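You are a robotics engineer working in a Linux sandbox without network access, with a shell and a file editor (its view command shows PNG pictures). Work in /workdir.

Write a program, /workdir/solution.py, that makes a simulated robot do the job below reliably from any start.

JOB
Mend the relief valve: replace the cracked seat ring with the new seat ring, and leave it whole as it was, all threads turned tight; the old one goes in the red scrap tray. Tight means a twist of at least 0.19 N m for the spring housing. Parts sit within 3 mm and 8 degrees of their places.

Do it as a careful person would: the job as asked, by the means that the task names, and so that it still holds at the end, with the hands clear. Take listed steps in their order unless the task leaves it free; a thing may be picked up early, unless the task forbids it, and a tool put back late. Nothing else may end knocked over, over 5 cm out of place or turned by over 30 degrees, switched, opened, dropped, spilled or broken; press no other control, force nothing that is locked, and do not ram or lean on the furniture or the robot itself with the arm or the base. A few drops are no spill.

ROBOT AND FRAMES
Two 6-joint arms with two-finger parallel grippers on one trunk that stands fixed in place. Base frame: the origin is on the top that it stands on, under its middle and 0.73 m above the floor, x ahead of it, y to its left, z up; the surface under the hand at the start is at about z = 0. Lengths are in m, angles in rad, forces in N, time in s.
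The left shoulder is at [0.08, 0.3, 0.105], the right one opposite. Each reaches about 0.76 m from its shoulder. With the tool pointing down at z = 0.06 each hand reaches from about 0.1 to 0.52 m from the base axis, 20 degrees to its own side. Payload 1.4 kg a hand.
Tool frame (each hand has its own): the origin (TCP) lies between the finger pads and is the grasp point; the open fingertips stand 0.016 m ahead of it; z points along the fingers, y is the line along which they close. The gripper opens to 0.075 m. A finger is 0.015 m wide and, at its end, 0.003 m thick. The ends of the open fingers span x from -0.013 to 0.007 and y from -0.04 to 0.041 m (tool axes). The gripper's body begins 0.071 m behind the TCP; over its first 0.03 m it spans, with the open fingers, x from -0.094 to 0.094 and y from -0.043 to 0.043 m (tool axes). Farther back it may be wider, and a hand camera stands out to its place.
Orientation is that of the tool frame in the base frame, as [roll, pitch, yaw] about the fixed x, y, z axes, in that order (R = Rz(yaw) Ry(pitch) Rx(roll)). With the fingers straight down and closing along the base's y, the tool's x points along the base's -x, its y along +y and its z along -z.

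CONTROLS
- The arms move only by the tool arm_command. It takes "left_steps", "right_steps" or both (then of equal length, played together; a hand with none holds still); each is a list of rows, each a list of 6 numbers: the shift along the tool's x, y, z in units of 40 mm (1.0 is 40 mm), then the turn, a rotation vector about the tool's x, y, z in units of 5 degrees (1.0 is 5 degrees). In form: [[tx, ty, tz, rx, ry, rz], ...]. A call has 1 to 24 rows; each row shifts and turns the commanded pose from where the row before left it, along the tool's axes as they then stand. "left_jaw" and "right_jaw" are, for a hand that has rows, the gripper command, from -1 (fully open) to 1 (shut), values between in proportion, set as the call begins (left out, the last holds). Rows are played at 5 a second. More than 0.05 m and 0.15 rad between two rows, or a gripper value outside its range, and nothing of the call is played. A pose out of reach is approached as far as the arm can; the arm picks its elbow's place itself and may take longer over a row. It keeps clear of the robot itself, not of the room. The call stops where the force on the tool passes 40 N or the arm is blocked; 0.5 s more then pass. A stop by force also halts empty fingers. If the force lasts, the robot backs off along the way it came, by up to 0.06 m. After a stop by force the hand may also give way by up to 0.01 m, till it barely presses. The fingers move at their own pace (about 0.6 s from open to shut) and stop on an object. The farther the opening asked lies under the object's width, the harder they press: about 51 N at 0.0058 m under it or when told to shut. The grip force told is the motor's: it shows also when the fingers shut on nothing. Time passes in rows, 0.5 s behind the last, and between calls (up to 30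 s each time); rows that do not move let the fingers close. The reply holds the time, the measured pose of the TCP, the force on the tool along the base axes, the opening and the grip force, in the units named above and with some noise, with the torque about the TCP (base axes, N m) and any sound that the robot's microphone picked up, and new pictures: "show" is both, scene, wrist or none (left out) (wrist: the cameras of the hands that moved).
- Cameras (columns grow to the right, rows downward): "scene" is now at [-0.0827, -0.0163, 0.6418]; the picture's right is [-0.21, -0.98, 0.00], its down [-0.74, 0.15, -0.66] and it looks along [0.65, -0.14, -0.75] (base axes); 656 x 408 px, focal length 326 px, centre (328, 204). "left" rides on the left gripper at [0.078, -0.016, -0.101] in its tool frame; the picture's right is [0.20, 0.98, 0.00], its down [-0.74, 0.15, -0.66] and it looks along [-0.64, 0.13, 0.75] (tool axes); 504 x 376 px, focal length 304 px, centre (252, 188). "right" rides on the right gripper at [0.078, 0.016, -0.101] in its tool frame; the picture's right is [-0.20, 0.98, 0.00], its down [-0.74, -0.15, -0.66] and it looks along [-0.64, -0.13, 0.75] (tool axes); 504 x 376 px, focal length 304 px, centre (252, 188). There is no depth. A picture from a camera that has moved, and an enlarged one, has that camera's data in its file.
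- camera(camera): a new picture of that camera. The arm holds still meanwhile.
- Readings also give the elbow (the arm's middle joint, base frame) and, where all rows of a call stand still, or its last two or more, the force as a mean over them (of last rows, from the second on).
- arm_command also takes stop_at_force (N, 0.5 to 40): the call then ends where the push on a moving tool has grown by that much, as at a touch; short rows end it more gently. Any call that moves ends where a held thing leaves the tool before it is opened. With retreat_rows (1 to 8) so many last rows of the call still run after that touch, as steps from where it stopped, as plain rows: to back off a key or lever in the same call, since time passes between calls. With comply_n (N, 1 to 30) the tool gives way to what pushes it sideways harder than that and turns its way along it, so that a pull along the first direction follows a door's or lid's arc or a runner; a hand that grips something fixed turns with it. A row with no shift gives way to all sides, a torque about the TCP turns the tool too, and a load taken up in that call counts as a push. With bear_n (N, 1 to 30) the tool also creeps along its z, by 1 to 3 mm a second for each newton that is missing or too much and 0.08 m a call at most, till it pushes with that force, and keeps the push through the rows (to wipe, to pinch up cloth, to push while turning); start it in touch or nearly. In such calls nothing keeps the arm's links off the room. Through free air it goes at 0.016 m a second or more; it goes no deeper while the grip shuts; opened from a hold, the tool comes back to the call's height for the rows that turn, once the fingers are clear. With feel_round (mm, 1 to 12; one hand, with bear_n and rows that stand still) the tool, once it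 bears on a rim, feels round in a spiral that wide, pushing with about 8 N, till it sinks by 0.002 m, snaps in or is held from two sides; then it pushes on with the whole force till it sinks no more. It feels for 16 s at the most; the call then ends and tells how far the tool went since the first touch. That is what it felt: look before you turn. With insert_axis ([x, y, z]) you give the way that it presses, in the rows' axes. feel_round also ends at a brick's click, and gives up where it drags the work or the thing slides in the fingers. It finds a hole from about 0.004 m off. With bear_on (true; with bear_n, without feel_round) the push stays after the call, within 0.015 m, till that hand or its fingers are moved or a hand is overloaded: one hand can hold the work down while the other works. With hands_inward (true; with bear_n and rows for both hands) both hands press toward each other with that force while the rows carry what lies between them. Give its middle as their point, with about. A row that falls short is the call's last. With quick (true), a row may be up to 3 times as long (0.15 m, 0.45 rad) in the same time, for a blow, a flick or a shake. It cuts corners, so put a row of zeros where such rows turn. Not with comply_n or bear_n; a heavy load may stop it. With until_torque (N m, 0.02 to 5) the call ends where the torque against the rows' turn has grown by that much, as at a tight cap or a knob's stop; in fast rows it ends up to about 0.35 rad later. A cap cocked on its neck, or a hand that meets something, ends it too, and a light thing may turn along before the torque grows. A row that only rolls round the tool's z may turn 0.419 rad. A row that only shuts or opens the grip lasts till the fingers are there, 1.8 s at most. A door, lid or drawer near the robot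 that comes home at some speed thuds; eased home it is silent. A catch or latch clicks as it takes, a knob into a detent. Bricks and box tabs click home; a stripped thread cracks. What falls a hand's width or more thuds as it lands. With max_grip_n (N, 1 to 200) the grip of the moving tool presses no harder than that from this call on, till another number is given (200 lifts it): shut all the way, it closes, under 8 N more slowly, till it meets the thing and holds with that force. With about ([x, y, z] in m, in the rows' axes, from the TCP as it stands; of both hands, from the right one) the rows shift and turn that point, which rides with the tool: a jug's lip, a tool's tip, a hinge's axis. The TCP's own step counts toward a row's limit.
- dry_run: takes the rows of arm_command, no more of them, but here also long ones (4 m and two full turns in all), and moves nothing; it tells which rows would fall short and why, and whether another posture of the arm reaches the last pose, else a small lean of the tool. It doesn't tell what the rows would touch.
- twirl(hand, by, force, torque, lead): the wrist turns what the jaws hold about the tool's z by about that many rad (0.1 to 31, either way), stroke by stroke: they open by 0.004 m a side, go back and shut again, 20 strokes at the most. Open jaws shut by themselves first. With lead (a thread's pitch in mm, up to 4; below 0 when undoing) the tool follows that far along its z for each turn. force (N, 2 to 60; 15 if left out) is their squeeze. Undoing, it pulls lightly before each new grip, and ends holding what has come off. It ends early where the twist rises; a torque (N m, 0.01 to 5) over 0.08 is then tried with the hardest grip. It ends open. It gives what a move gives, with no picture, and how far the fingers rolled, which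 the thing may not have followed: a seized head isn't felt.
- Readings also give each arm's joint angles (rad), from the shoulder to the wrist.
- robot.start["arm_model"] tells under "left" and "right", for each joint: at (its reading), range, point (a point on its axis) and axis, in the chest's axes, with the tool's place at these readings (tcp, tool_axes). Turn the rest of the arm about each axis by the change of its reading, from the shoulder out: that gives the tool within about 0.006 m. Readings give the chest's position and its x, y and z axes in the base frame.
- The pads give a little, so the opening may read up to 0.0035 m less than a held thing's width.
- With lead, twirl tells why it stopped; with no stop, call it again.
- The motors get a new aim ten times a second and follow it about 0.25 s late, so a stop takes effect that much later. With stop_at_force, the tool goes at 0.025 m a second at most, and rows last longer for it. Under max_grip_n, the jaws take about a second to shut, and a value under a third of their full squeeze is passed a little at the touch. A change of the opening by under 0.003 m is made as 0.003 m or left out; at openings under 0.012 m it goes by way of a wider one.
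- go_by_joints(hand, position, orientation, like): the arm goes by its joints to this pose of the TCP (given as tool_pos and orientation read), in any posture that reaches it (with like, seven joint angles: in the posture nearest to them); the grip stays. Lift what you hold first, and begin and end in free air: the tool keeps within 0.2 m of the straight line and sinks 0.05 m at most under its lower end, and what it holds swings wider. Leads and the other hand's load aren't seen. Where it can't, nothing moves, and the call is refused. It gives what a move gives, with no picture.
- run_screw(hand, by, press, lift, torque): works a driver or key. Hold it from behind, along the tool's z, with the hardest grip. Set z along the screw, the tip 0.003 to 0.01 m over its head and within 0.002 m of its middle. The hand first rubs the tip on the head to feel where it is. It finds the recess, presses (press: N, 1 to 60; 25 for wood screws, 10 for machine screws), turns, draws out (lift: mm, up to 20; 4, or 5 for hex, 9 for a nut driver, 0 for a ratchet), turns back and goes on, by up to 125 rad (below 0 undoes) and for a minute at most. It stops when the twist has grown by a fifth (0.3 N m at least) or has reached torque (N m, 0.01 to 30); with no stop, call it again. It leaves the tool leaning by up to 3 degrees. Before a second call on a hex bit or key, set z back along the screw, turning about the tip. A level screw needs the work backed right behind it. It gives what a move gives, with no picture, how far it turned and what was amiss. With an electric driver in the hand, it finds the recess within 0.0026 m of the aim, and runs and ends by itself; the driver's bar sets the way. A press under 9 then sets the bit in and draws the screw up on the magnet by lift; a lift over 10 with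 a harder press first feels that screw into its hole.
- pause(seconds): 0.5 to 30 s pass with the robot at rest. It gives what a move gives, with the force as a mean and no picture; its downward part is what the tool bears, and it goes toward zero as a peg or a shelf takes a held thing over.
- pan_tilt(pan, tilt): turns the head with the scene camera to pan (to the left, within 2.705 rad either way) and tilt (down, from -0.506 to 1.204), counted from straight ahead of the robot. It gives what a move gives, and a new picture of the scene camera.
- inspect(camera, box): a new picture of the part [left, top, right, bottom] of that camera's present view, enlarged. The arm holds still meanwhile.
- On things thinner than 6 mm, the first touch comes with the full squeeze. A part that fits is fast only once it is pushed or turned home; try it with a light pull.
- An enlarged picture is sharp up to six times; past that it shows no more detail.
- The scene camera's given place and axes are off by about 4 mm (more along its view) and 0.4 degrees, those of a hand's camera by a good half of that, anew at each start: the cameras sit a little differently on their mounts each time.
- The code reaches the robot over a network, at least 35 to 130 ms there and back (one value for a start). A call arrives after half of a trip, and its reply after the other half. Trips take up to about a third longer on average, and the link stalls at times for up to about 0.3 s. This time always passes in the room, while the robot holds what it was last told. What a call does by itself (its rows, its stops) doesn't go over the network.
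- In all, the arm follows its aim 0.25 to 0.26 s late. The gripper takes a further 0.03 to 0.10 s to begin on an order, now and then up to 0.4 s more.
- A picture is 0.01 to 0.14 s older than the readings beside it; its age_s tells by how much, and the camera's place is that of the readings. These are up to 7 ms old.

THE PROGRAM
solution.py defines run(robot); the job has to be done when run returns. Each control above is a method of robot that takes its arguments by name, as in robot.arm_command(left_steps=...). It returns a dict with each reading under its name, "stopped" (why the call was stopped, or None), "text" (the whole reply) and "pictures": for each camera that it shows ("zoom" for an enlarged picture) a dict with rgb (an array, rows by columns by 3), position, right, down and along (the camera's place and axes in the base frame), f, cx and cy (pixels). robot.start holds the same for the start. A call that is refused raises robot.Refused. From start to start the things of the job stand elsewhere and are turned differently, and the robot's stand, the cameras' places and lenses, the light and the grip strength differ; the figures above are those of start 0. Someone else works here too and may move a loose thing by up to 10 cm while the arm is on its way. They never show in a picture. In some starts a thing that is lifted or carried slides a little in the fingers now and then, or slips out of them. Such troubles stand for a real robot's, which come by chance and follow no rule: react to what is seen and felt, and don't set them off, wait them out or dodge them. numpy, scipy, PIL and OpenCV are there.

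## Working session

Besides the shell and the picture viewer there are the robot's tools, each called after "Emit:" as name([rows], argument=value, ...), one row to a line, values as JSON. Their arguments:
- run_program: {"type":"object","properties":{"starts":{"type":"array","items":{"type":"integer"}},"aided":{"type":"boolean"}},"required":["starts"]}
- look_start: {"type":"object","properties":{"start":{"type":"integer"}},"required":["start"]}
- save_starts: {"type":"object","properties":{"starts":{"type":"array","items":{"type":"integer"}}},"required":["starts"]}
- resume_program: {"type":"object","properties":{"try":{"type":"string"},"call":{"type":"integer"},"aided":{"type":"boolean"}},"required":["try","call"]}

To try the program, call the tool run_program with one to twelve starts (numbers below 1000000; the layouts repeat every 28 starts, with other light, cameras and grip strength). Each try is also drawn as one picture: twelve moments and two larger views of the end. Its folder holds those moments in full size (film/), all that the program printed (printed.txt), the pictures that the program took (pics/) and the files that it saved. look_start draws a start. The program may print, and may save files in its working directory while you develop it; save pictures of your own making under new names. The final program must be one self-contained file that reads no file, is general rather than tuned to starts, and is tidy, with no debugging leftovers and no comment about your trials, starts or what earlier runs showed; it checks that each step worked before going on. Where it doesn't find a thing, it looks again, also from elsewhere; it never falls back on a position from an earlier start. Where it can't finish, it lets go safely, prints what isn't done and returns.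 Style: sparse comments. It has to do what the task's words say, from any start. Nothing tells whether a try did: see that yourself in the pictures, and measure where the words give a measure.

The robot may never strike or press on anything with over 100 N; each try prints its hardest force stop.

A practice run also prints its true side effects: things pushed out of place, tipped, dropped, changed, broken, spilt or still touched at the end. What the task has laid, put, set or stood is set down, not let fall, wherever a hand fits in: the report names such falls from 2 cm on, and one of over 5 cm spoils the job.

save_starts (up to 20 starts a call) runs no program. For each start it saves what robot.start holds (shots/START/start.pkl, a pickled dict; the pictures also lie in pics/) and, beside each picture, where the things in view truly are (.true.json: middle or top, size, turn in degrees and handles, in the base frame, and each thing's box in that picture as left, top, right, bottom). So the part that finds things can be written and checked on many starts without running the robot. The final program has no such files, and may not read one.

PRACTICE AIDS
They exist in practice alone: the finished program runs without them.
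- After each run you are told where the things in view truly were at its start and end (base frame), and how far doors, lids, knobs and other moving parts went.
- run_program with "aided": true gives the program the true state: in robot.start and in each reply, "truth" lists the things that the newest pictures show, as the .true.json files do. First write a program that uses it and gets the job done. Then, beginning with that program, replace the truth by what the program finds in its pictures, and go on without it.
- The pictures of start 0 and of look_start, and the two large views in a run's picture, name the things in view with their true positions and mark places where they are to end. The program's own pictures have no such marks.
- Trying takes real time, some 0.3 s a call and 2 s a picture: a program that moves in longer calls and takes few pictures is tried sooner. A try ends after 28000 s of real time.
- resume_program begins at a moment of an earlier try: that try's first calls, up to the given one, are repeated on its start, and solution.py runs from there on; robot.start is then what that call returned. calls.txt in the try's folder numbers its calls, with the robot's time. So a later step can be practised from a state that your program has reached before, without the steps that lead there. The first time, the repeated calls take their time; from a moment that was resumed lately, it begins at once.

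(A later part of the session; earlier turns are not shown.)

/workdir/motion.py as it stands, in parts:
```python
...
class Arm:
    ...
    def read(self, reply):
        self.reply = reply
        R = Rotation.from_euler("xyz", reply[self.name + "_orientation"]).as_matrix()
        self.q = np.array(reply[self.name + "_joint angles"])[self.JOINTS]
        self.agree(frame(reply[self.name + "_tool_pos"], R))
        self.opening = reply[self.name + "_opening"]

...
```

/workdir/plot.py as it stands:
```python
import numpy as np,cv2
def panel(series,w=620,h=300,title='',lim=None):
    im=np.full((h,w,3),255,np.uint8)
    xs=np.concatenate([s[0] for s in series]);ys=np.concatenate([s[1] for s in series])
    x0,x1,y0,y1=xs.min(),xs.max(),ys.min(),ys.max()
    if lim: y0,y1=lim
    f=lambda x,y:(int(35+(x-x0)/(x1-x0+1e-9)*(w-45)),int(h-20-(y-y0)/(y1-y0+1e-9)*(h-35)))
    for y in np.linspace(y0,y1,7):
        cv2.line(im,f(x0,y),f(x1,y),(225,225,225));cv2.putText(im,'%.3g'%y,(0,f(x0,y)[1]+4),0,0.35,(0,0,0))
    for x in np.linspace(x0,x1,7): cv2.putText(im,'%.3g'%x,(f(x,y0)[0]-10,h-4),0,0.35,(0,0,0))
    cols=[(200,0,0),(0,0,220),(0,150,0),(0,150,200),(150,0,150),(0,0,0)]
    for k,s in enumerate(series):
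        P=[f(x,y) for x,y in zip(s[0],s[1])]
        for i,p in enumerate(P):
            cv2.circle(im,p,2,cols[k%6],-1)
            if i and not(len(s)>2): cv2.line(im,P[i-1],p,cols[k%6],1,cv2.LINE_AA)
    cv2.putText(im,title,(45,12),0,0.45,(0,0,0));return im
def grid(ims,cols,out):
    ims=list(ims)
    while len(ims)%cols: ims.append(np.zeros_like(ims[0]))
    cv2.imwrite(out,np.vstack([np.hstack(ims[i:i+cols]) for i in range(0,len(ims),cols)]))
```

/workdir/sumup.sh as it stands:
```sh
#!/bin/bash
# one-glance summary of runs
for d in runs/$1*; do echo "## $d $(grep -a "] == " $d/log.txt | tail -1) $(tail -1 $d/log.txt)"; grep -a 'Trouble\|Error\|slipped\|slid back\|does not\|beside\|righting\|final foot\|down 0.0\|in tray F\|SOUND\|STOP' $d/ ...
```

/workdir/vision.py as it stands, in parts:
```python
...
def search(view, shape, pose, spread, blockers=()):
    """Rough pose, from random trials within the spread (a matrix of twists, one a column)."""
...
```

Emit:
run_program(starts=[0,2,28,30,35,37,57,59,88,89,118,120])

```text
start 0: the program ran to its end; ended at 520 s after 290 calls; force stops 0; side effects: none; picture: runs/038_start0/film.png
truly, at the start (base frame, m): spring housing middle [0.33, -0.02, 0.097], turned -90.0 degrees; scrap top [0.259, -0.209, 0.004], turned -99.0 degrees; small parts board middle [0.34, 0.2, 0.015], turned -90.0 degrees; red scrap tray middle [0.259, -0.209, 0.018], turned -99.0 degrees; hex key set middle [0.54, 0.4, 0.014], turned -80.0 degrees; spring clamp middle [0.369, 0.5, 0.012], turned -20.0 degrees; ear defenders middle [0.42, -0.51, 0.041], turned -78.0 degrees; relief valve leaflet middle [0.572, -0.092, 0.133], turned -87.0 degrees
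truly, at the end (base frame, m): spring housing middle [0.33, -0.02, 0.097], turned 0.0 degrees; cracked seat ring middle [0.261, -0.211, 0.01], turned -112.0 degrees; scrap top [0.259, -0.209, 0.004], turned -99.0 degrees; small parts board middle [0.34, 0.2, 0.015], turned -90.0 degrees; ear defenders middle [0.42, -0.51, 0.041], turned -78.0 degrees; red scrap tray middle [0.259, -0.209, 0.018], turned -99.0 degrees; spring clamp middle [0.369, 0.5, 0.012], turned -20.0 degrees; hex key set middle [0.54, 0.4, 0.014], turned -80.0 degrees; relief valve leaflet middle [0.572, -0.092, 0.133], turned -87.0 degrees

start 2: the program ran to its end; ended at 534 s after 302 calls; force stops 0; side effects: none; picture: runs/038_start2/film.png
truly, at the start (base frame, m): new seat ring middle [0.237, -0.038, 0.006], turned -57.0 degrees; spring housing middle [0.33, -0.02, 0.097], turned -90.0 degrees; scrap top [0.356, -0.222, 0.004], turned -104.0 degrees; red scrap tray middle [0.356, -0.222, 0.018], turned -104.0 degrees; small parts board middle [0.34, 0.2, 0.015], turned -90.0 degrees; hex key set middle [0.54, 0.4, 0.014], turned -80.0 degrees; spring clamp middle [0.369, 0.5, 0.012], turned -20.0 degrees; ear defenders middle [0.42, -0.51, 0.041], turned -78.0 degrees; relief valve leaflet middle [0.592, -0.131, 0.133], turned -91.0 degrees; air silencer middle [0.35, 0.705, 0.044], turned -90.0 degrees; wheel valve middle [0.261, 0.713, 0.045], turned -98.0 degrees
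truly, at the end (base frame, m): spring housing middle [0.33, -0.02, 0.097], turned -22.0 degrees; cracked seat ring middle [0.356, -0.223, 0.01], turned -121.0 degrees; scrap top [0.356, -0.222, 0.004], turned -104.0 degrees; red scrap tray middle [0.356, -0.222, 0.018], turned -104.0 degrees; small parts board middle [0.34, 0.2, 0.015], turned -90.0 degrees; ear defenders middle [0.42, -0.51, 0.041], turned -78.0 degrees; spring clamp middle [0.369, 0.5, 0.012], turned -20.0 degrees; hex key set middle [0.54, 0.4, 0.014], turned -80.0 degrees; relief valve leaflet middle [0.592, -0.131, 0.133], turned -91.0 degrees

start 28: the program ran to its end; ended at 224 s after 123 calls; force stops 0; side effects: none; picture: runs/038_start28/film.png
truly, at the start (base frame, m): spring housing middle [0.33, -0.02, 0.097], turned -90.0 degrees; scrap top [0.259, -0.209, 0.004], turned -99.0 degrees; small parts board middle [0.34, 0.2, 0.015], turned -90.0 degrees; red scrap tray middle [0.259, -0.209, 0.018], turned -99.0 degrees; hex key set middle [0.54, 0.4, 0.014], turned -80.0 degrees; spring clamp middle [0.369, 0.5, 0.012], turned -20.0 degrees; ear defenders middle [0.42, -0.51, 0.041], turned -78.0 degrees; relief valve leaflet middle [0.572, -0.092, 0.133], turned -87.0 degrees; air silencer middle [0.35, 0.705, 0.044], turned -90.0 degrees; wheel valve middle [0.261, 0.713, 0.045], turned -98.0 degrees
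truly, at the end (base frame, m): new seat ring middle [0.396, -0.013, 0.006], turned -110.0 degrees; spring housing middle [0.273, 0.062, 0.029], turned 42.0 degrees; cracked seat ring middle [0.292, -0.021, 0.018], turned 44.0 degrees; scrap top [0.259, -0.209, 0.004], turned -99.0 degrees; small parts board middle [0.34, 0.2, 0.015], turned -90.0 degrees; ear defenders middle [0.42, -0.51, 0.041], turned -78.0 degrees; red scrap tray middle [0.259, -0.209, 0.018], turned -99.0 degrees; spring clamp middle [0.369, 0.5, 0.012], turned -20.0 degrees; hex key set middle [0.54, 0.4, 0.014], turned -80.0 degrees; relief valve leaflet middle [0.572, -0.092, 0.133], turned -87.0 degrees
motion.Trouble: the spring housing is lost

start 30: the program ran to its end; ended at 562 s after 316 calls; force stops 0; side effects: none; picture: runs/038_start30/film.png
truly, at the start (base frame, m): new seat ring middle [0.237, -0.038, 0.006], turned -57.0 degrees; spring housing middle [0.33, -0.02, 0.097], turned -90.0 degrees; scrap top [0.356, -0.222, 0.004], turned -104.0 degrees; red scrap tray middle [0.356, -0.222, 0.018], turned -104.0 degrees; small parts board middle [0.34, 0.2, 0.015], turned -90.0 degrees; hex key set middle [0.54, 0.4, 0.014], turned -80.0 degrees; spring clamp middle [0.369, 0.5, 0.012], turned -20.0 degrees; ear defenders middle [0.42, -0.51, 0.041], turned -78.0 degrees; relief valve leaflet middle [0.592, -0.131, 0.133], turned -91.0 degrees
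truly, at the end (base frame, m): spring housing middle [0.33, -0.02, 0.097], turned -11.0 degrees; cracked seat ring middle [0.355, -0.222, 0.01], turned -122.0 degrees; scrap top [0.356, -0.222, 0.004], turned -104.0 degrees; red scrap tray middle [0.356, -0.222, 0.018], turned -104.0 degrees; small parts board middle [0.34, 0.2, 0.015], turned -90.0 degrees; ear defenders middle [0.42, -0.51, 0.041], turned -78.0 degrees; spring clamp middle [0.369, 0.5, 0.012], turned -20.0 degrees; hex key set middle [0.54, 0.4, 0.014], turned -80.0 degrees; relief valve leaflet middle [0.592, -0.131, 0.133], turned -91.0 degrees

start 35: the program ran to its end; ended at 566 s after 332 calls; force stops 0; side effects: none; picture: runs/038_start35/film.png
truly, at the start (base frame, m): new seat ring middle [0.325, -0.016, 0.006], turned 150.0 degrees; spring housing middle [0.33, 0.18, 0.097], turned -90.0 degrees; scrap top [0.283, -0.127, 0.004], turned -95.0 degrees; ear defenders middle [0.42, -0.31, 0.041], turned -78.0 degrees; small parts board middle [0.34, 0.4, 0.015], turned -90.0 degrees; red scrap tray middle [0.283, -0.127, 0.018], turned -95.0 degrees; relief valve leaflet middle [0.581, 0.047, 0.133], turned -80.0 degrees; hex key set middle [0.54, 0.6, 0.014], turned -80.0 degrees
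truly, at the end (base frame, m): spring housing middle [0.33, 0.18, 0.097], turned -39.0 degrees; cracked seat ring middle [0.284, -0.126, 0.01], turned -131.0 degrees; scrap top [0.283, -0.127, 0.004], turned -95.0 degrees; ear defenders middle [0.42, -0.31, 0.041], turned -78.0 degrees; small parts board middle [0.34, 0.4, 0.015], turned -90.0 degrees; red scrap tray middle [0.283, -0.127, 0.018], turned -95.0 degrees; spring clamp middle [0.369, 0.7, 0.012], turned -20.0 degrees; hex key set middle [0.54, 0.6, 0.014], turned -80.0 degrees; relief valve leaflet middle [0.581, 0.047, 0.133], turned -80.0 degrees

start 37: the program ran to its end; ended at 585 s after 317 calls; force stops 0; side effects: none; picture: runs/038_start37/film.png
truly, at the start (base frame, m): new seat ring middle [0.447, 0.033, 0.006], turned 123.0 degrees; spring housing middle [0.33, -0.02, 0.097], turned -90.0 degrees; scrap top [0.244, -0.226, 0.004], turned -127.0 degrees; small parts board middle [0.34, 0.2, 0.015], turned -90.0 degrees; red scrap tray middle [0.244, -0.226, 0.018], turned -127.0 degrees; hex key set middle [0.54, 0.4, 0.014], turned -80.0 degrees; spring clamp middle [0.369, 0.5, 0.012], turned -20.0 degrees; ear defenders middle [0.42, -0.51, 0.041], turned -78.0 degrees; relief valve leaflet middle [0.591, -0.034, 0.133], turned -86.0 degrees
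truly, at the end (base frame, m): spring housing middle [0.33, -0.02, 0.097], turned 0.0 degrees; cracked seat ring middle [0.247, -0.225, 0.01], turned -136.0 degrees; scrap top [0.244, -0.226, 0.004], turned -127.0 degrees; small parts board middle [0.34, 0.2, 0.015], turned -90.0 degrees; ear defenders middle [0.42, -0.51, 0.041], turned -78.0 degrees; red scrap tray middle [0.244, -0.226, 0.018], turned -127.0 degrees; spring clamp middle [0.369, 0.5, 0.012], turned -20.0 degrees; hex key set middle [0.54, 0.4, 0.014], turned -80.0 degrees; relief valve leaflet middle [0.591, -0.034, 0.133], turned -86.0 degrees

start 57: the program ran to its end; ended at 566 s after 338 calls; force stops 0; side effects: none; picture: runs/038_start57/film.png
truly, at the start (base frame, m): new seat ring middle [0.235, 0.106, 0.006], turned 126.0 degrees; spring housing middle [0.33, 0.18, 0.097], turned -90.0 degrees; scrap top [0.329, -0.14, 0.004], turned -97.0 degrees; ear defenders middle [0.42, -0.31, 0.041], turned -78.0 degrees; small parts board middle [0.34, 0.4, 0.015], turned -90.0 degrees; red scrap tray middle [0.329, -0.14, 0.018], turned -97.0 degrees; relief valve leaflet middle [0.56, 0.105, 0.133], turned -101.0 degrees; hex key set middle [0.54, 0.6, 0.014], turned -80.0 degrees; spring clamp middle [0.369, 0.7, 0.012], turned -20.0 degrees
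truly, at the end (base frame, m): spring housing middle [0.33, 0.18, 0.097], turned -35.0 degrees; cracked seat ring middle [0.335, -0.144, 0.01], turned -127.0 degrees; scrap top [0.33, -0.14, 0.004], turned -97.0 degrees; ear defenders middle [0.42, -0.31, 0.041], turned -78.0 degrees; small parts board middle [0.34, 0.4, 0.015], turned -90.0 degrees; red scrap tray middle [0.33, -0.14, 0.018], turned -97.0 degrees; spring clamp middle [0.369, 0.7, 0.012], turned -20.0 degrees; hex key set middle [0.54, 0.6, 0.014], turned -80.0 degrees; relief valve leaflet middle [0.56, 0.105, 0.133], turned -101.0 degrees

start 59: the program ran to its end; ended at 604 s after 349 calls; force stops 0; side effects: none; picture: runs/038_start59/film.png
truly, at the start (base frame, m): new seat ring middle [0.262, 0.027, 0.006], turned 68.0 degrees; spring housing middle [0.33, 0.18, 0.097], turned -90.0 degrees; scrap top [0.372, -0.132, 0.004], turned -67.0 degrees; ear defenders middle [0.42, -0.31, 0.041], turned -78.0 degrees; small parts board middle [0.34, 0.4, 0.015], turned -90.0 degrees; red scrap tray middle [0.372, -0.132, 0.018], turned -67.0 degrees; relief valve leaflet middle [0.604, 0.085, 0.133], turned -85.0 degrees; hex key set middle [0.54, 0.6, 0.014], turned -80.0 degrees; spring clamp middle [0.369, 0.7, 0.012], turned -20.0 degrees
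truly, at the end (base frame, m): valve poppet middle [0.331, 0.18, 0.101], turned -89.0 degrees; spring plate middle [0.33, 0.18, 0.086], turned -89.0 degrees; spring housing middle [0.33, 0.18, 0.097], turned -11.0 degrees; cracked seat ring middle [0.37, -0.128, 0.01], turned -117.0 degrees; scrap top [0.367, -0.137, 0.004], turned -66.0 degrees; ear defenders middle [0.42, -0.31, 0.041], turned -78.0 degrees; small parts board middle [0.34, 0.4, 0.015], turned -90.0 degrees; red scrap tray middle [0.367, -0.137, 0.018], turned -66.0 degrees; hex key set middle [0.54, 0.6, 0.014], turned -80.0 degrees

start 88: the program ran to its end; ended at 562 s after 324 calls; force stops 0; side effects: none; picture: runs/038_start88/film.png
truly, at the start (base frame, m): new seat ring middle [0.229, 0.007, 0.006], turned -173.0 degrees; spring housing middle [0.33, -0.02, 0.097], turned -90.0 degrees; scrap top [0.288, -0.186, 0.004], turned 7.0 degrees; small parts board middle [0.34, 0.2, 0.015], turned -90.0 degrees; red scrap tray middle [0.288, -0.186, 0.018], turned 7.0 degrees; hex key set middle [0.54, 0.4, 0.014], turned -80.0 degrees; spring clamp middle [0.369, 0.5, 0.012], turned -20.0 degrees; ear defenders middle [0.42, -0.51, 0.041], turned -78.0 degrees; relief valve leaflet middle [0.612, -0.145, 0.133], turned -94.0 degrees; air silencer middle [0.35, 0.705, 0.044], turned -90.0 degrees
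truly, at the end (base frame, m): spring housing middle [0.33, -0.02, 0.097], turned 2.0 degrees; cracked seat ring middle [0.291, -0.188, 0.01], turned -108.0 degrees; scrap top [0.288, -0.186, 0.004], turned 7.0 degrees; small parts board middle [0.34, 0.2, 0.015], turned -90.0 degrees; ear defenders middle [0.42, -0.51, 0.041], turned -78.0 degrees; red scrap tray middle [0.288, -0.186, 0.018], turned 7.0 degrees; spring clamp middle [0.369, 0.5, 0.012], turned -20.0 degrees; hex key set middle [0.54, 0.4, 0.014], turned -80.0 degrees; relief valve leaflet middle [0.612, -0.145, 0.133], turned -94.0 degrees

start 89: the program ran to its end; ended at 581 s after 338 calls; force stops 0; side effects: none; picture: runs/038_start89/film.png
truly, at the start (base frame, m): new seat ring middle [0.251, -0.111, 0.006], turned 75.0 degrees; spring housing middle [0.33, -0.02, 0.097], turned -90.0 degrees; scrap top [0.317, -0.221, 0.004], turned -87.0 degrees; small parts board middle [0.34, 0.2, 0.015], turned -90.0 degrees; red scrap tray middle [0.317, -0.221, 0.018], turned -87.0 degrees; hex key set middle [0.54, 0.4, 0.014], turned -80.0 degrees; spring clamp middle [0.369, 0.5, 0.012], turned -20.0 degrees; ear defenders middle [0.42, -0.51, 0.041], turned -78.0 degrees; relief valve leaflet middle [0.549, 0.003, 0.133], turned -89.0 degrees; air silencer middle [0.35, 0.705, 0.044], turned -90.0 degrees; wheel valve middle [0.261, 0.713, 0.045], turned -98.0 degrees
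truly, at the end (base frame, m): spring housing middle [0.33, -0.02, 0.097], turned 1.0 degrees; cracked seat ring middle [0.316, -0.221, 0.01], turned -114.0 degrees; scrap top [0.317, -0.221, 0.004], turned -87.0 degrees; red scrap tray middle [0.317, -0.221, 0.018], turned -87.0 degrees; small parts board middle [0.34, 0.2, 0.015], turned -90.0 degrees; ear defenders middle [0.42, -0.51, 0.041], turned -78.0 degrees; spring clamp middle [0.369, 0.5, 0.012], turned -20.0 degrees; hex key set middle [0.54, 0.4, 0.014], turned -80.0 degrees; relief valve leaflet middle [0.549, 0.003, 0.133], turned -89.0 degrees

start 118: the program ran to its end; ended at 553 s after 323 calls; force stops 0; side effects: none; picture: runs/038_start118/film.png
truly, at the start (base frame, m): new seat ring middle [0.227, 0.238, 0.006], turned -133.0 degrees; spring housing middle [0.33, 0.18, 0.097], turned -90.0 degrees; scrap top [0.343, -0.117, 0.004], turned -64.0 degrees; ear defenders middle [0.42, -0.31, 0.041], turned -78.0 degrees; small parts board middle [0.34, 0.4, 0.015], turned -90.0 degrees; red scrap tray middle [0.343, -0.117, 0.018], turned -64.0 degrees; relief valve leaflet middle [0.592, 0.071, 0.133], turned -99.0 degrees; hex key set middle [0.54, 0.6, 0.014], turned -80.0 degrees; spring clamp middle [0.369, 0.7, 0.012], turned -20.0 degrees
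truly, at the end (base frame, m): valve poppet middle [0.331, 0.18, 0.101], turned -91.0 degrees; spring plate middle [0.331, 0.18, 0.086], turned -91.0 degrees; spring housing middle [0.33, 0.18, 0.097], turned 0.0 degrees; cracked seat ring middle [0.345, -0.112, 0.01], turned -122.0 degrees; scrap top [0.343, -0.117, 0.004], turned -64.0 degrees; ear defenders middle [0.42, -0.31, 0.041], turned -78.0 degrees; small parts board middle [0.34, 0.4, 0.015], turned -90.0 degrees; red scrap tray middle [0.343, -0.117, 0.018], turned -64.0 degrees; spring clamp middle [0.369, 0.7, 0.012], turned -20.0 degrees; hex key set middle [0.54, 0.6, 0.014], turned -80.0 degrees; relief valve leaflet middle [0.592, 0.071, 0.133], turned -99.0 degrees

start 120: the program ran to its end; ended at 570 s after 299 calls; force stops 0; side effects: none; picture: runs/038_start120/film.png
truly, at the start (base frame, m): new seat ring middle [0.424, 0.066, 0.006], turned 86.0 degrees; spring housing middle [0.33, -0.02, 0.097], turned -90.0 degrees; scrap top [0.373, -0.186, 0.004], turned 0.0 degrees; small parts board middle [0.34, 0.2, 0.015], turned -90.0 degrees; red scrap tray middle [0.373, -0.186, 0.018], turned 0.0 degrees; hex key set middle [0.54, 0.4, 0.014], turned -80.0 degrees; spring clamp middle [0.369, 0.5, 0.012], turned -20.0 degrees; ear defenders middle [0.42, -0.51, 0.041], turned -78.0 degrees; relief valve leaflet middle [0.573, 0.107, 0.133], turned -90.0 degrees; air silencer middle [0.35, 0.705, 0.044], turned -90.0 degrees; wheel valve middle [0.261, 0.713, 0.045], turned -98.0 degrees
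truly, at the end (base frame, m): spring housing middle [0.33, -0.02, 0.097], turned 0.0 degrees; cracked seat ring middle [0.374, -0.186, 0.01], turned -115.0 degrees; scrap top [0.373, -0.186, 0.004], turned 0.0 degrees; small parts board middle [0.34, 0.2, 0.015], turned -90.0 degrees; red scrap tray middle [0.373, -0.186, 0.018], turned 0.0 degrees; ear defenders middle [0.42, -0.51, 0.041], turned -78.0 degrees; spring clamp middle [0.369, 0.5, 0.012], turned -20.0 degrees; hex key set middle [0.54, 0.4, 0.014], turned -80.0 degrees; relief valve leaflet middle [0.573, 0.107, 0.133], turned -90.0 degrees
```

```bash
cd /workdir; ./sumup.sh 038; grep -ah "] lift" runs/038*/log.txt | awk '{gsub(/[\[\]]/," "); if (($7*$7+$8*$8+$9*$9)>4 || $5<6) print}' ; sed -n '/lift risen/,$p' runs/038_start28/log.txt | grep -av '^  File\|^    ' | head -30 | cut -c1-140
```

```text
## runs/038_start0 [240 340] == screw_on [290 520] end
[290 520] final foot 49.7
## runs/038_start118 [264 375] == screw_on [323 553] end
[323 553] final foot 50.1
## runs/038_start120 [240 362] == screw_on [299 570] end
[299 570] final foot 50.6
## runs/038_start2 [249 350] == screw_on [302 534] end
[302 534] final foot 50.3
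## runs/038_start28 [25 27] == remove_housing [123 220] end
[80 179]   STOP arm_command stopped in row 5 (right hand): the held thing left the tool; the commanded pose is now the measured on
[81 180] the spring housing slipped out of the fingers
motion.Trouble: the spring housing is lost
## runs/038_start30 [249 350] == screw_on [316 562] end
[316 562] final foot 50.2
## runs/038_start35 [273 382] == screw_on [332 566] end
[227 329] down 0.0025 [0.32 0.83 0.27]
[332 566] final foot 49.0
## runs/038_start37 [268 400] == screw_on [317 584] end
[175 302] down 0.0025 [-0.16  0.    0.85]
[260 389] down 0.0025 [0.46 1.42 3.65]
[317 584] final foot 49.5
## runs/038_start57 [279 389] == screw_on [338 566] end
[338 566] final foot 49.6
## runs/038_start59 [284 406] == screw_on [349 604] end
[349 604] final foot 48.5
## runs/038_start88 [265 359] == screw_on [324 562] end
[324 562] final foot 50.2
## runs/038_start89 [284 393] == screw_on [338 581] end
[338 581] final foot 49.7
 228 334  lift risen 0.7 slid  16.2   0.1  10.38  0.88 24.13  1.32  op 43.2
 109 222  lift risen 1.6 slid   10.07   0.    10.69 -12.17  65.9    8.35  op 26.8
[77 174] lift risen 11.8 slid [-0.46  0.06  0.23 -0.7  -7.16  0.49] op 44.0
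[80 179]   STOP arm_command stopped in row 5 (right hand): the held thing left the tool; the commanded pose is now the measured one
[81 180] the spring housing slipped out of the fingers
[88 187]   fit016 find sup 0.14 [-2.7 10.2 -0.9  0.   0.   0. ]
[89 187]   fit017 find sup 0.10 [-1.2  5.8 -0.5  0.   0.   0. ]
[90 187]   fit018 find sup 0.05 [-4.1  4.6 -0.   0.   0.   0. ]
[91 187]   fit019 find sup 0.01 [1.5 0.1 0.1 0.  0.  0. ]
[97 199]   fit020 find sup 0.11 [-2.5  7.1  0.   0.   0.   0. ]
[103 206]   fit021 find sup 0.17 [-2.8  9.4 -1.   0.   0.   0. ]
[104 206]   fit022 find sup 0.05 [-3.4  1.9 -0.3  0.   0.   0. ]
[108 209]   fit023 find sup 0.16 [-6.1  7.4 -1.   0.   0.   0. ]
[109 209]   fit024 find sup 0.14 [-0.   5.1 -0.3  0.   0.   0. ]
[110 209]   fit025 find sup 0.03 [4.9 2.7 0.3 0.  0.  0. ]
[111 209]   fit026 find sup 0.03 [-1.4 -4.  -0.2  0.   0.   0. ]
[118 220]   fit027 find sup 0.04 [-3.7  2.1 -0.1  0.   0.   0. ]
[119 220]   fit028 find sup 0.00 [0.3 0.3 0.  0.  0.  0. ]
[120 220]   fit029 find sup 0.08 [-6.4 -3.4 -0.4  0.   0.   0. ]
[121 220]   fit030 find sup 0.11 [  1.3 -11.   -0.4   0.    0.    0. ]
[123 220] Traceback (most recent call last):
motion.Trouble: the spring housing is lost

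[123 220] left offsets [  9.12  -9.38   4.12 -12.79 -40.63 -27.88] shift [ 0.07  4.04 -0.39]
[123 220] right offsets [11.82  3.81 -7.95  1.71 43.03  3.19] shift [-2.56  5.86  0.37]
[123 220] end
```

View /workdir/runs/038_start28/film.png

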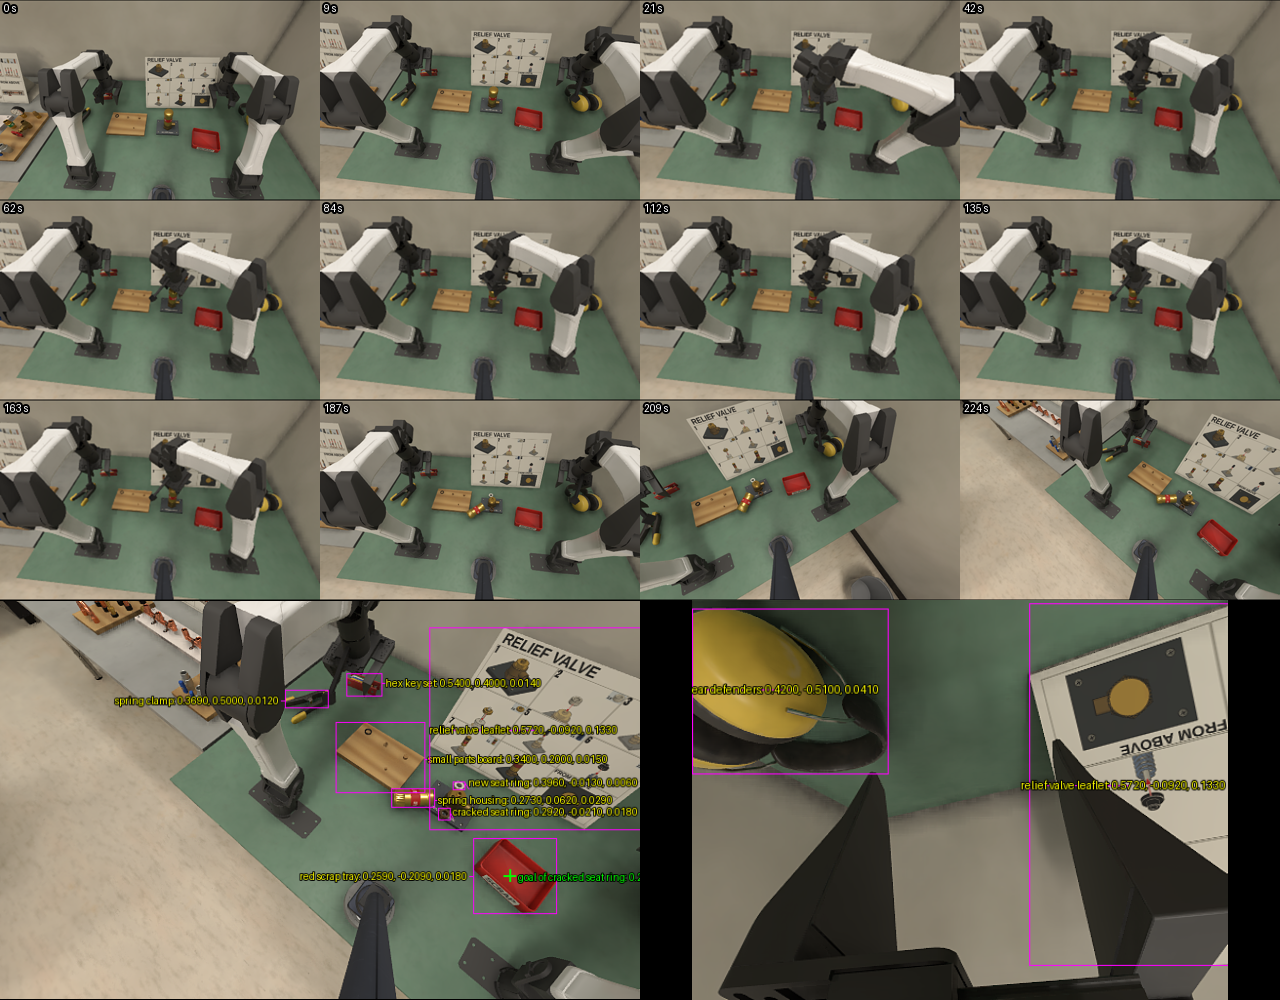

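```bash
cd /workdir && ls runs/038_start28/pics | grep png | sed -n '/^08[0-9]\|^09\|^1/p' | tr '\n' ' '; python - <<'EOF'
import glob,cv2
from plot import grid
fs=[f for f in sorted(glob.glob('runs/038_start28/pics/*.png')) if int(f.split('/')[-1][:3])>80]
ims=[]
for f in fs[:24]:
    im=cv2.resize(cv2.imread(f),(400,280));cv2.putText(im,f.split('/')[-1],(3,14),0,.5,(0,255,255));ims.append(im)
grid(ims,4,'tmp/m.png')
EOF
```

```text
098_zoom.png 100_zoom.png 110_zoom.png 111_scene.png 112_zoom.png 113_zoom.png 114_zoom.png 115_zoom.png 116_zoom.png 117_zoom.png 118_zoom.png 121_right.png 122_zoom.png 123_zoom.png 125_right.png 127_right.png 128_zoom.png 129_zoom.png 131_scene.png 132_scene.png 133_zoom.png 134_zoom.png 135_zoom.png 136_zoom.png 137_zoom.png 138_zoom.png 139_zoom.png 140_zoom.png 141_scene.png 142_scene.png 143_zoom.png 144_zoom.png 145_zoom.png 146_zoom.png 147_zoom.png 148_zoom.png 
```

View /workdir/tmp/m.png

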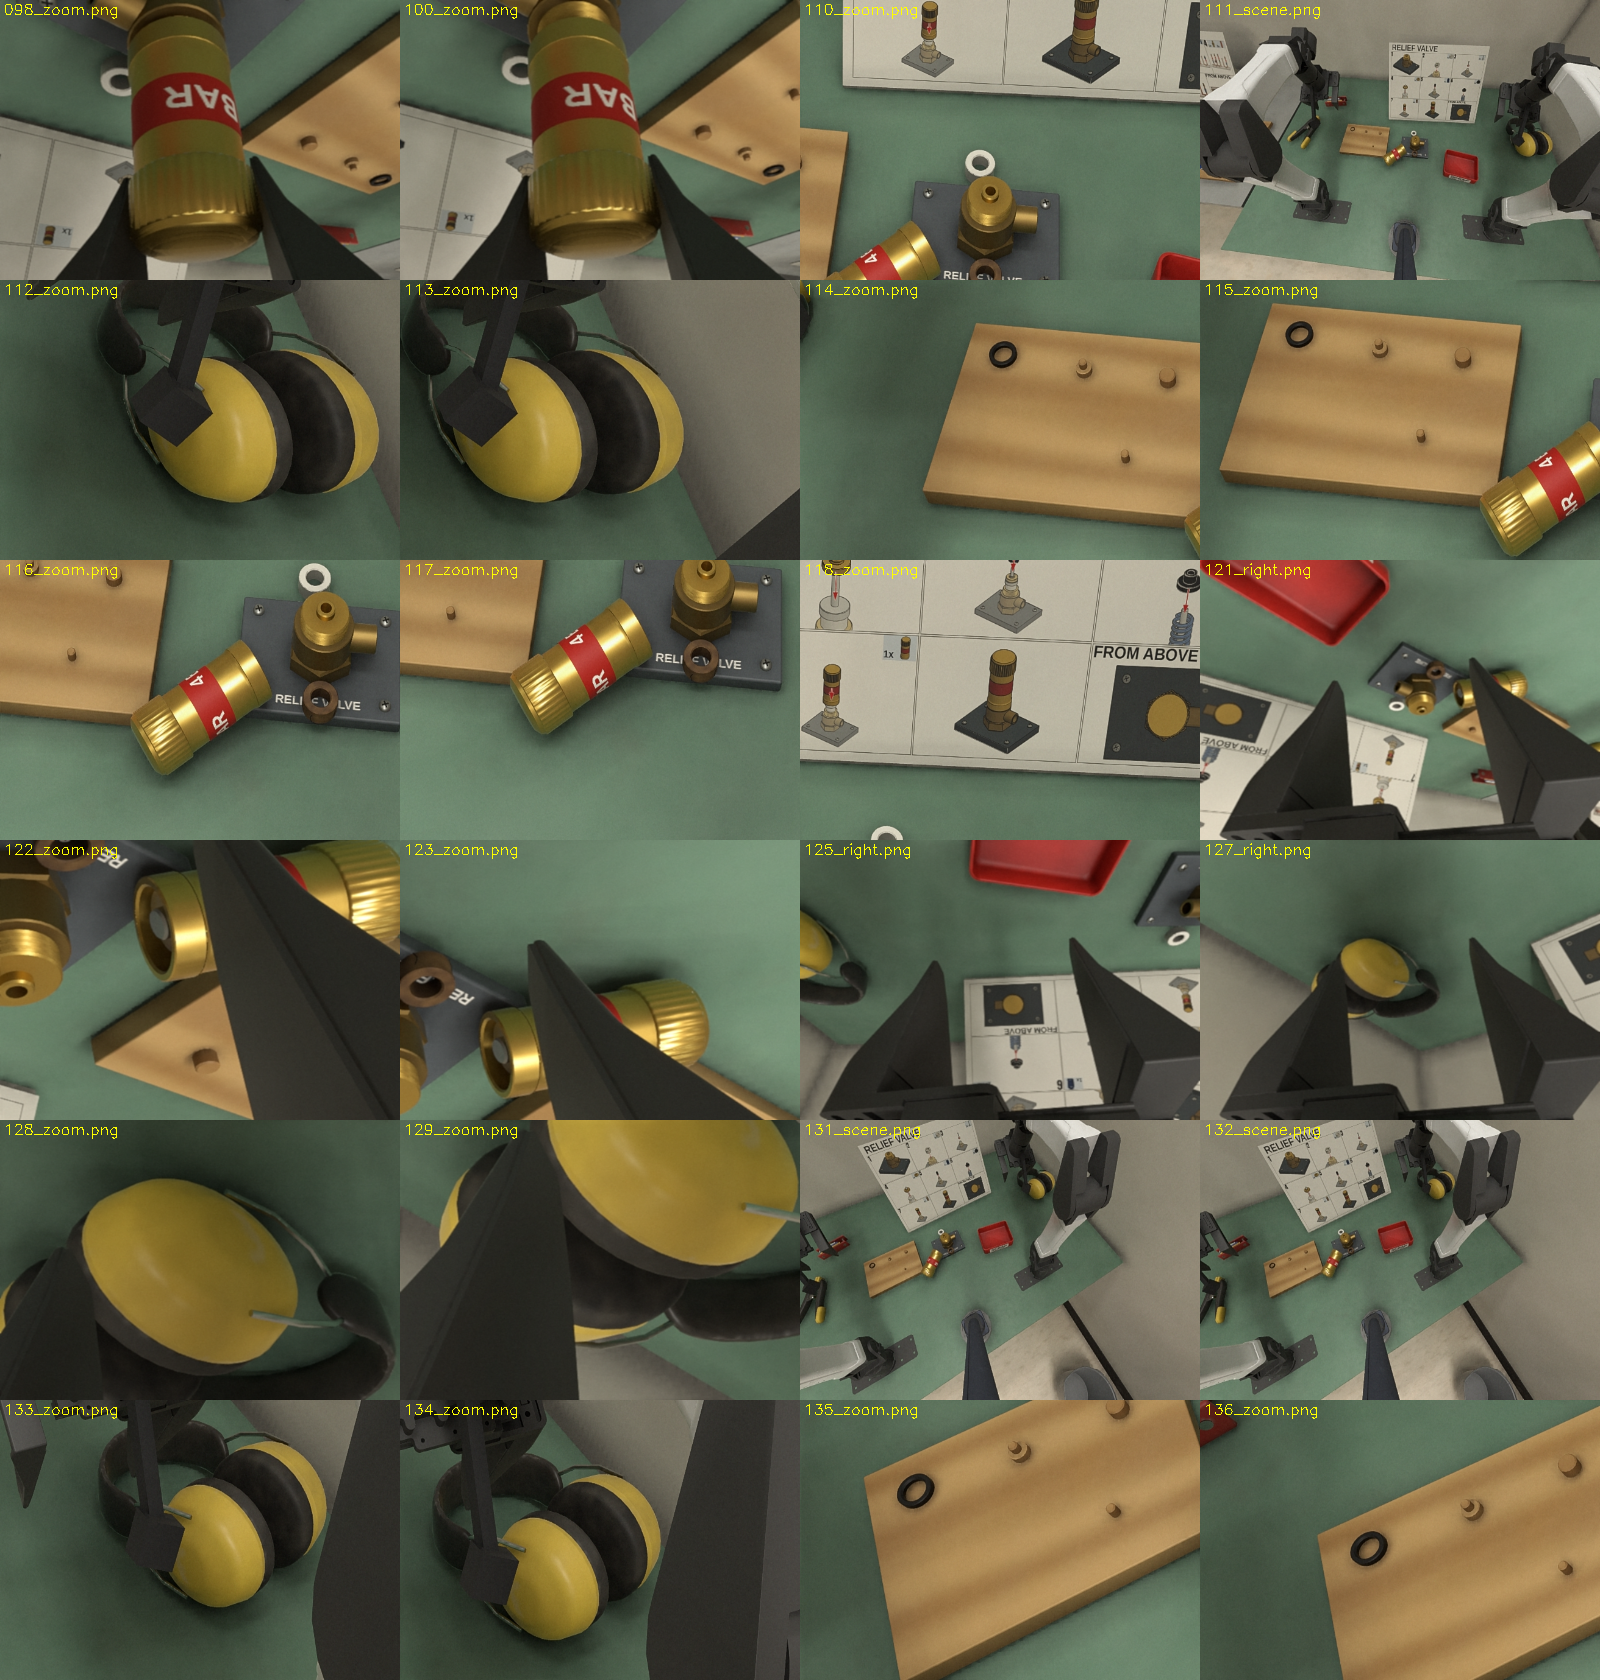

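```bash
cd /workdir && cat > tight.py <<'EOF'
import sys,glob,re,pickle,numpy as np
for d in sorted(sum((glob.glob('runs/%s*'%a) for a in sys.argv[1:]),[])):
    s=open(d+'/log.txt',errors='ignore').read()
    if '== screw_on' not in s: continue
    st=np.array(re.findall(r'stroke (\S+) -> (\S+) \((\S+)\) Mz (\S+)',s.split('== screw_on')[1]),float)
    un=np.array(re.findall(r'stroke (\S+) -> (\S+) \((\S+)\) Mz (\S+)',s.split('== remove_poppet')[0]),float)
    a=st[:,0]-st[:,1];stop=np.abs(st[:,1]-st[:,2])>0.15
    print(d[5:],'n',len(st),'sweep %.2f'%(st[0,0]-st[0,2]),'total %.2f'%a[:-1].sum(),'stops',np.flatnonzero(stop)-len(st),'last',a[-2:].round(2),'Mz free %.2f'%np.median(st[:-2,3]),st[-2:,3])
EOF
python tight.py 036 038
```

```text
036_start1 n 9 sweep 3.20 total 25.40 stops [-2 -1] last [3.01 0.02] Mz free 0.11 [-0.2  -0.08]
036_start10 n 11 sweep 2.80 total 25.27 stops [-2 -1] last [0.26 0.39] Mz free 0.11 [-0.19 -0.04]
036_start11 n 10 sweep 2.90 total 24.98 stops [-2 -1] last [1.8  0.21] Mz free 0.07 [-0.06 -0.07]
036_start12 n 10 sweep 2.85 total 25.01 stops [-2 -1] last [2.31 0.21] Mz free 0.08 [0.06 0.  ]
036_start13 n 10 sweep 2.95 total 24.97 stops [-2 -1] last [1.46 0.21] Mz free 0.08 [-0.13 -0.09]
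036_start3 n 10 sweep 3.20 total 25.62 stops [-2 -1] last [0.05 0.  ] Mz free 0.08 [-0.05 -0.08]
036_start4 n 10 sweep 2.95 total 24.98 stops [-2 -1] last [1.44 0.1 ] Mz free 0.06 [-0.03 -0.15]
036_start5 n 11 sweep 2.60 total 25.01 stops [-2 -1] last [ 1.72 -0.02] Mz free 0.08 [-0.22 -0.02]
036_start6 n 9 sweep 3.20 total 25.14 stops [-2 -1] last [ 2.73 -0.01] Mz free 0.08 [-0.22  0.02]
036_start8 n 12 sweep 3.05 total 25.71 stops [-4 -2 -1] last [0.01 0.31] Mz free 0.07 [ 0.04 -0.04]
038_start0 n 10 sweep 2.80 total 25.06 stops [-1] last [2.77 0.29] Mz free 0.08 [0.01 0.  ]
038_start118 n 9 sweep 3.20 total 25.39 stops [-2 -1] last [2.98 0.  ] Mz free 0.09 [-0.2  -0.03]
038_start120 n 12 sweep 3.05 total 25.67 stops [-4 -2 -1] last [0. 0.] Mz free 0.08 [-0.04  0.04]
038_start2 n 11 sweep 2.70 total 25.16 stops [-2 -1] last [0.96 0.24] Mz free 0.08 [-0.1   0.05]
038_start30 n 13 sweep 2.75 total 25.97 stops [-4 -2 -1] last [ 0.   -0.01] Mz free 0.07 [ 0.02 -0.01]
038_start35 n 9 sweep 3.20 total 25.39 stops [-2 -1] last [3.03 0.31] Mz free 0.11 [-0.1   0.01]
038_start37 n 10 sweep 2.90 total 25.00 stops [-2 -1] last [1.86 0.31] Mz free 0.11 [0.05 0.  ]
038_start57 n 9 sweep 3.20 total 25.44 stops [-2 -1] last [3.04 0.06] Mz free 0.11 [-0.04 -0.04]
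038_start59 n 10 sweep 3.20 total 25.65 stops [-2 -1] last [0.04 0.  ] Mz free 0.11 [0.02 0.04]
038_start88 n 12 sweep 3.00 total 25.47 stops [-4 -2 -1] last [0.02 0.  ] Mz free 0.10 [-0.02  0.  ]
038_start89 n 11 sweep 2.65 total 24.78 stops [-2 -1] last [1.06 0.29] Mz free 0.07 [-0.19 -0.06]
```

```bash
cd /workdir && cat > slips.py <<'EOF'
import sys,glob,re,numpy as np
for d in sorted(sum((glob.glob('runs/%s*'%a) for a in sys.argv[1:]),[])):
    out=[];step='';prev=None
    for l in open(d+'/log.txt',errors='ignore'):
        if '] == ' in l: step=l.split('== ')[1].strip()
        m=re.search(r'lift risen (\S+) slid \[(.*)\]',l)
        if m:
            v=np.array(m[2].split(),float)
            if np.linalg.norm(v[:3])>2.5 or float(m[1])<4: out.append('%s lift %s slid %.0f'%(step,m[1],np.linalg.norm(v[:3])))
            prev=None
        m=re.search(r'(see_held|watch_housing) sup (\S+) \[(.*)\]',l)
        if m and float(m[2])>0.7 and np.linalg.norm(np.array(m[3].split(),float)[:3])>4: out.append('%s %s shift %s'%(step,l.split(']')[0],m[3].split()[:3]))
        if 'slipped' in l or 'slid back' in l: out.append(step+' '+l.strip())
    if out: print(d[5:],'; '.join(out))
EOF
python slips.py 034 036 038
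```

```text
034_start0 remove_housing [77 175] the spring housing slipped out of the fingers; remove_housing [96 198] the spring housing slipped out of the fingers
034_start2 fit_housing [241 348] the spring housing slipped out of the fingers
034_start6 fit_new_ring [174 301 shift ['-1.5', '0.3', '9.8']; fit_new_ring [186 309 shift ['0.', '0.', '8.']
036_start3 fit_new_ring [177 300 shift ['0.', '-0.2', '7.7']
038_start28 remove_housing [81 180] the spring housing slipped out of the fingers
038_start57 fit_housing [228 334 shift ['-7.5', '7.4', '-8.2']; fit_housing lift 0.7 slid 19
038_start89 remove_poppet [109 222 shift ['-1.3', '2.', '-6.8']; remove_poppet lift 1.6 slid 15
```

```bash
cd /workdir && ls && wc -l motion.py vision.py job.py harness.py build.py && cat build.py && cat harness.py
```

```text
__pycache__
ba.py
brief.sh
build.py
crop.py
dev.py
ed.py
final.py
fitset.py
harness.py
hset.pkl
job.py
kin.py
mkset.py
mont.py
mot.py
motion.py
old
ov.py
pics
plot.py
qstat.py
runs
rz.py
shots
side.py
slips.py
solution.py
start0
sumup.sh
t_h.py
t_l.py
t_ly.py
t_plan.py
t_plan2.py
t_rc.py
t_right.py
tight.py
tmp
vd.py
vision.py
vt.py
  230 motion.py
  381 vision.py
  778 job.py
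   76 harness.py
    8 build.py
 1473 total
import re,sys
out=[]
for f in ('motion.py','vision.py','job.py'):
    s=open(f).read()
    s=re.sub(r'^from (motion|vision) import \*\n+','',s,flags=re.M)
    s=''.join(l for l in s.splitlines(True) if not l.rstrip().endswith('#D'))
    out.append(s.strip('\n'))
open(sys.argv[1] if len(sys.argv)>1 else 'final.py','w').write('\n\n\n'.join(out)+'\n')
import sys,pickle,os,time,json,traceback,builtins
import numpy as np,cv2
import motion,vision,job
from vd import draw
np.set_printoptions(precision=2,suppress=True,linewidth=170)
class Proxy:
    def __init__(s,robot,start=None):
        s._r=robot;s.n=0;s.start=start or robot.start;s.Refused=robot.Refused;s.t=0;s.truth={}
    def __getattr__(s,k):
        f=getattr(s._r,k)
        def g(**kw):
            r=f(**kw);s.n+=1;s.t=r.get('time',s.t);s.last=r
            for t in r.get('truth',[]) or []: s.truth[t['name']]=t
            if r.get('stopped'): log('  STOP',k,r['stopped'])
            for l in r['text'].split('\n'):
                if 'sound' in l.lower() or 'heard' in l.lower(): log('  SOUND',l[:200])
            return r
        return g
R=None;LOG=None;MOT=[]
def log(*a):
    LOG.write('[%d %.0f] '%(R.n,R.t)+' '.join(str(x) for x in a)+'\n');LOG.flush()
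def instrument():
    fit0=vision.fit;cnt=[0]
    def fit(view,shape,pose,spread,blockers=()):
        out=fit0(view,shape,pose,spread,blockers)
        who=sys._getframe(1).f_code.co_name
        if who=='<genexpr>':
            who=sys._getframe(3).f_code.co_name
            if out[1]<0.6: return out
        if who=='sight': who=sys._getframe(2).f_code.co_name+'.s'
        d=motion.twist(pose,out[0])*1e3;cnt[0]+=1
        log('  fit%03d'%cnt[0],who,'sup %.2f'%out[1],d.round(1))
        try: cv2.imwrite('ov/%03d.jpg'%cnt[0],draw(view,[(shape,out[0],blockers)],2,'%d %s %.2f'%(cnt[0],who,out[1])))
        except Exception as e: log('draw',e)
        pickle.dump(([(view.pose,view.f,view.centre)],pose,spread,out[0],R.n),open('ov/%03d.pkl'%cnt[0],'wb'))
        return out
    vision.fit=job.fit=fit
    play0=motion.Arm.play
    def play(s,rows,jaw=None,**o):
        q0=s.q.copy()
        ok=play0(s,rows,jaw,**o)
        r=s.reply;h=s.name;f=sys._getframe(1);kind=f.f_code.co_name
        if kind=='send': f=sys._getframe(2);kind=f.f_code.co_name
        qa=s.q.copy()
        for _ in range(4):
            T,Jm=s.chain(qa);qa=qa+np.linalg.solve(Jm,motion.twist(T,s.aim))
        MOT.append(dict(h=h,n=R.n,q0=q0,aims=[qa],q=s.q.copy(),free=(None if kind=='jaws' else kind=='follow'),op=s.opening,grip=r[h+'_grip_force'],F=r[h+'_ft_force'],M=r[h+'_moment'],pose=s.pose,want=f.f_locals.get('q',s.q) if kind=='follow' else s.q))
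        return ok
    motion.Arm.play=play
    job.print=log;vision.print=log
def save(J,name):
    for o in (J,*J.hands): o.robot=None
    pickle.dump((J,R.n),open('cp_%s.pkl'%name,'wb'))
    for o in (J,*J.hands): o.robot=R
def main(robot,resume=None,until=None,extra=None,resync=False):
    global R,LOG
    os.makedirs('ov',exist_ok=True);LOG=open('log.txt','w');R=Proxy(robot);instrument()
    steps=[f.__name__ for f,_ in job.STEPS]
    if resume:
        d,name=resume;J,R.n=pickle.load(open('/workdir/runs/%s/cp_%s.pkl'%(d,name),'rb'))
        P={p.name:p for p in (job.CASE,job.POPPET,job.OLD,job.NEW)};J.fitted=[P[p.name] for p in J.fitted]
        for h in J.hands: h.part=h.part and P[h.part.name]
        for o in (J,*J.hands): o.robot=R
        steps=steps[steps.index(name)+1:] if name in steps else []
        if resync:
            for h in J.hands: h.read(robot.start);h.aim=h.chain(h.q)[0] if h.name in resync else h.aim
    else: J=job.Repair(R)
    try:
        for st in steps:
            if until=='': break
            log('==',st);getattr(J,st)();save(J,st)
            if st==until: break
        if extra: extra(J,R,log)
    except Exception: log(traceback.format_exc());print(traceback.format_exc().strip().split('\n')[-1])
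    for h in J.hands: log(h.name,'offsets',h.offsets*1e3,'shift',h.shift*1e3)
    log('end');pickle.dump(MOT,open('mot.pkl','wb'))
```

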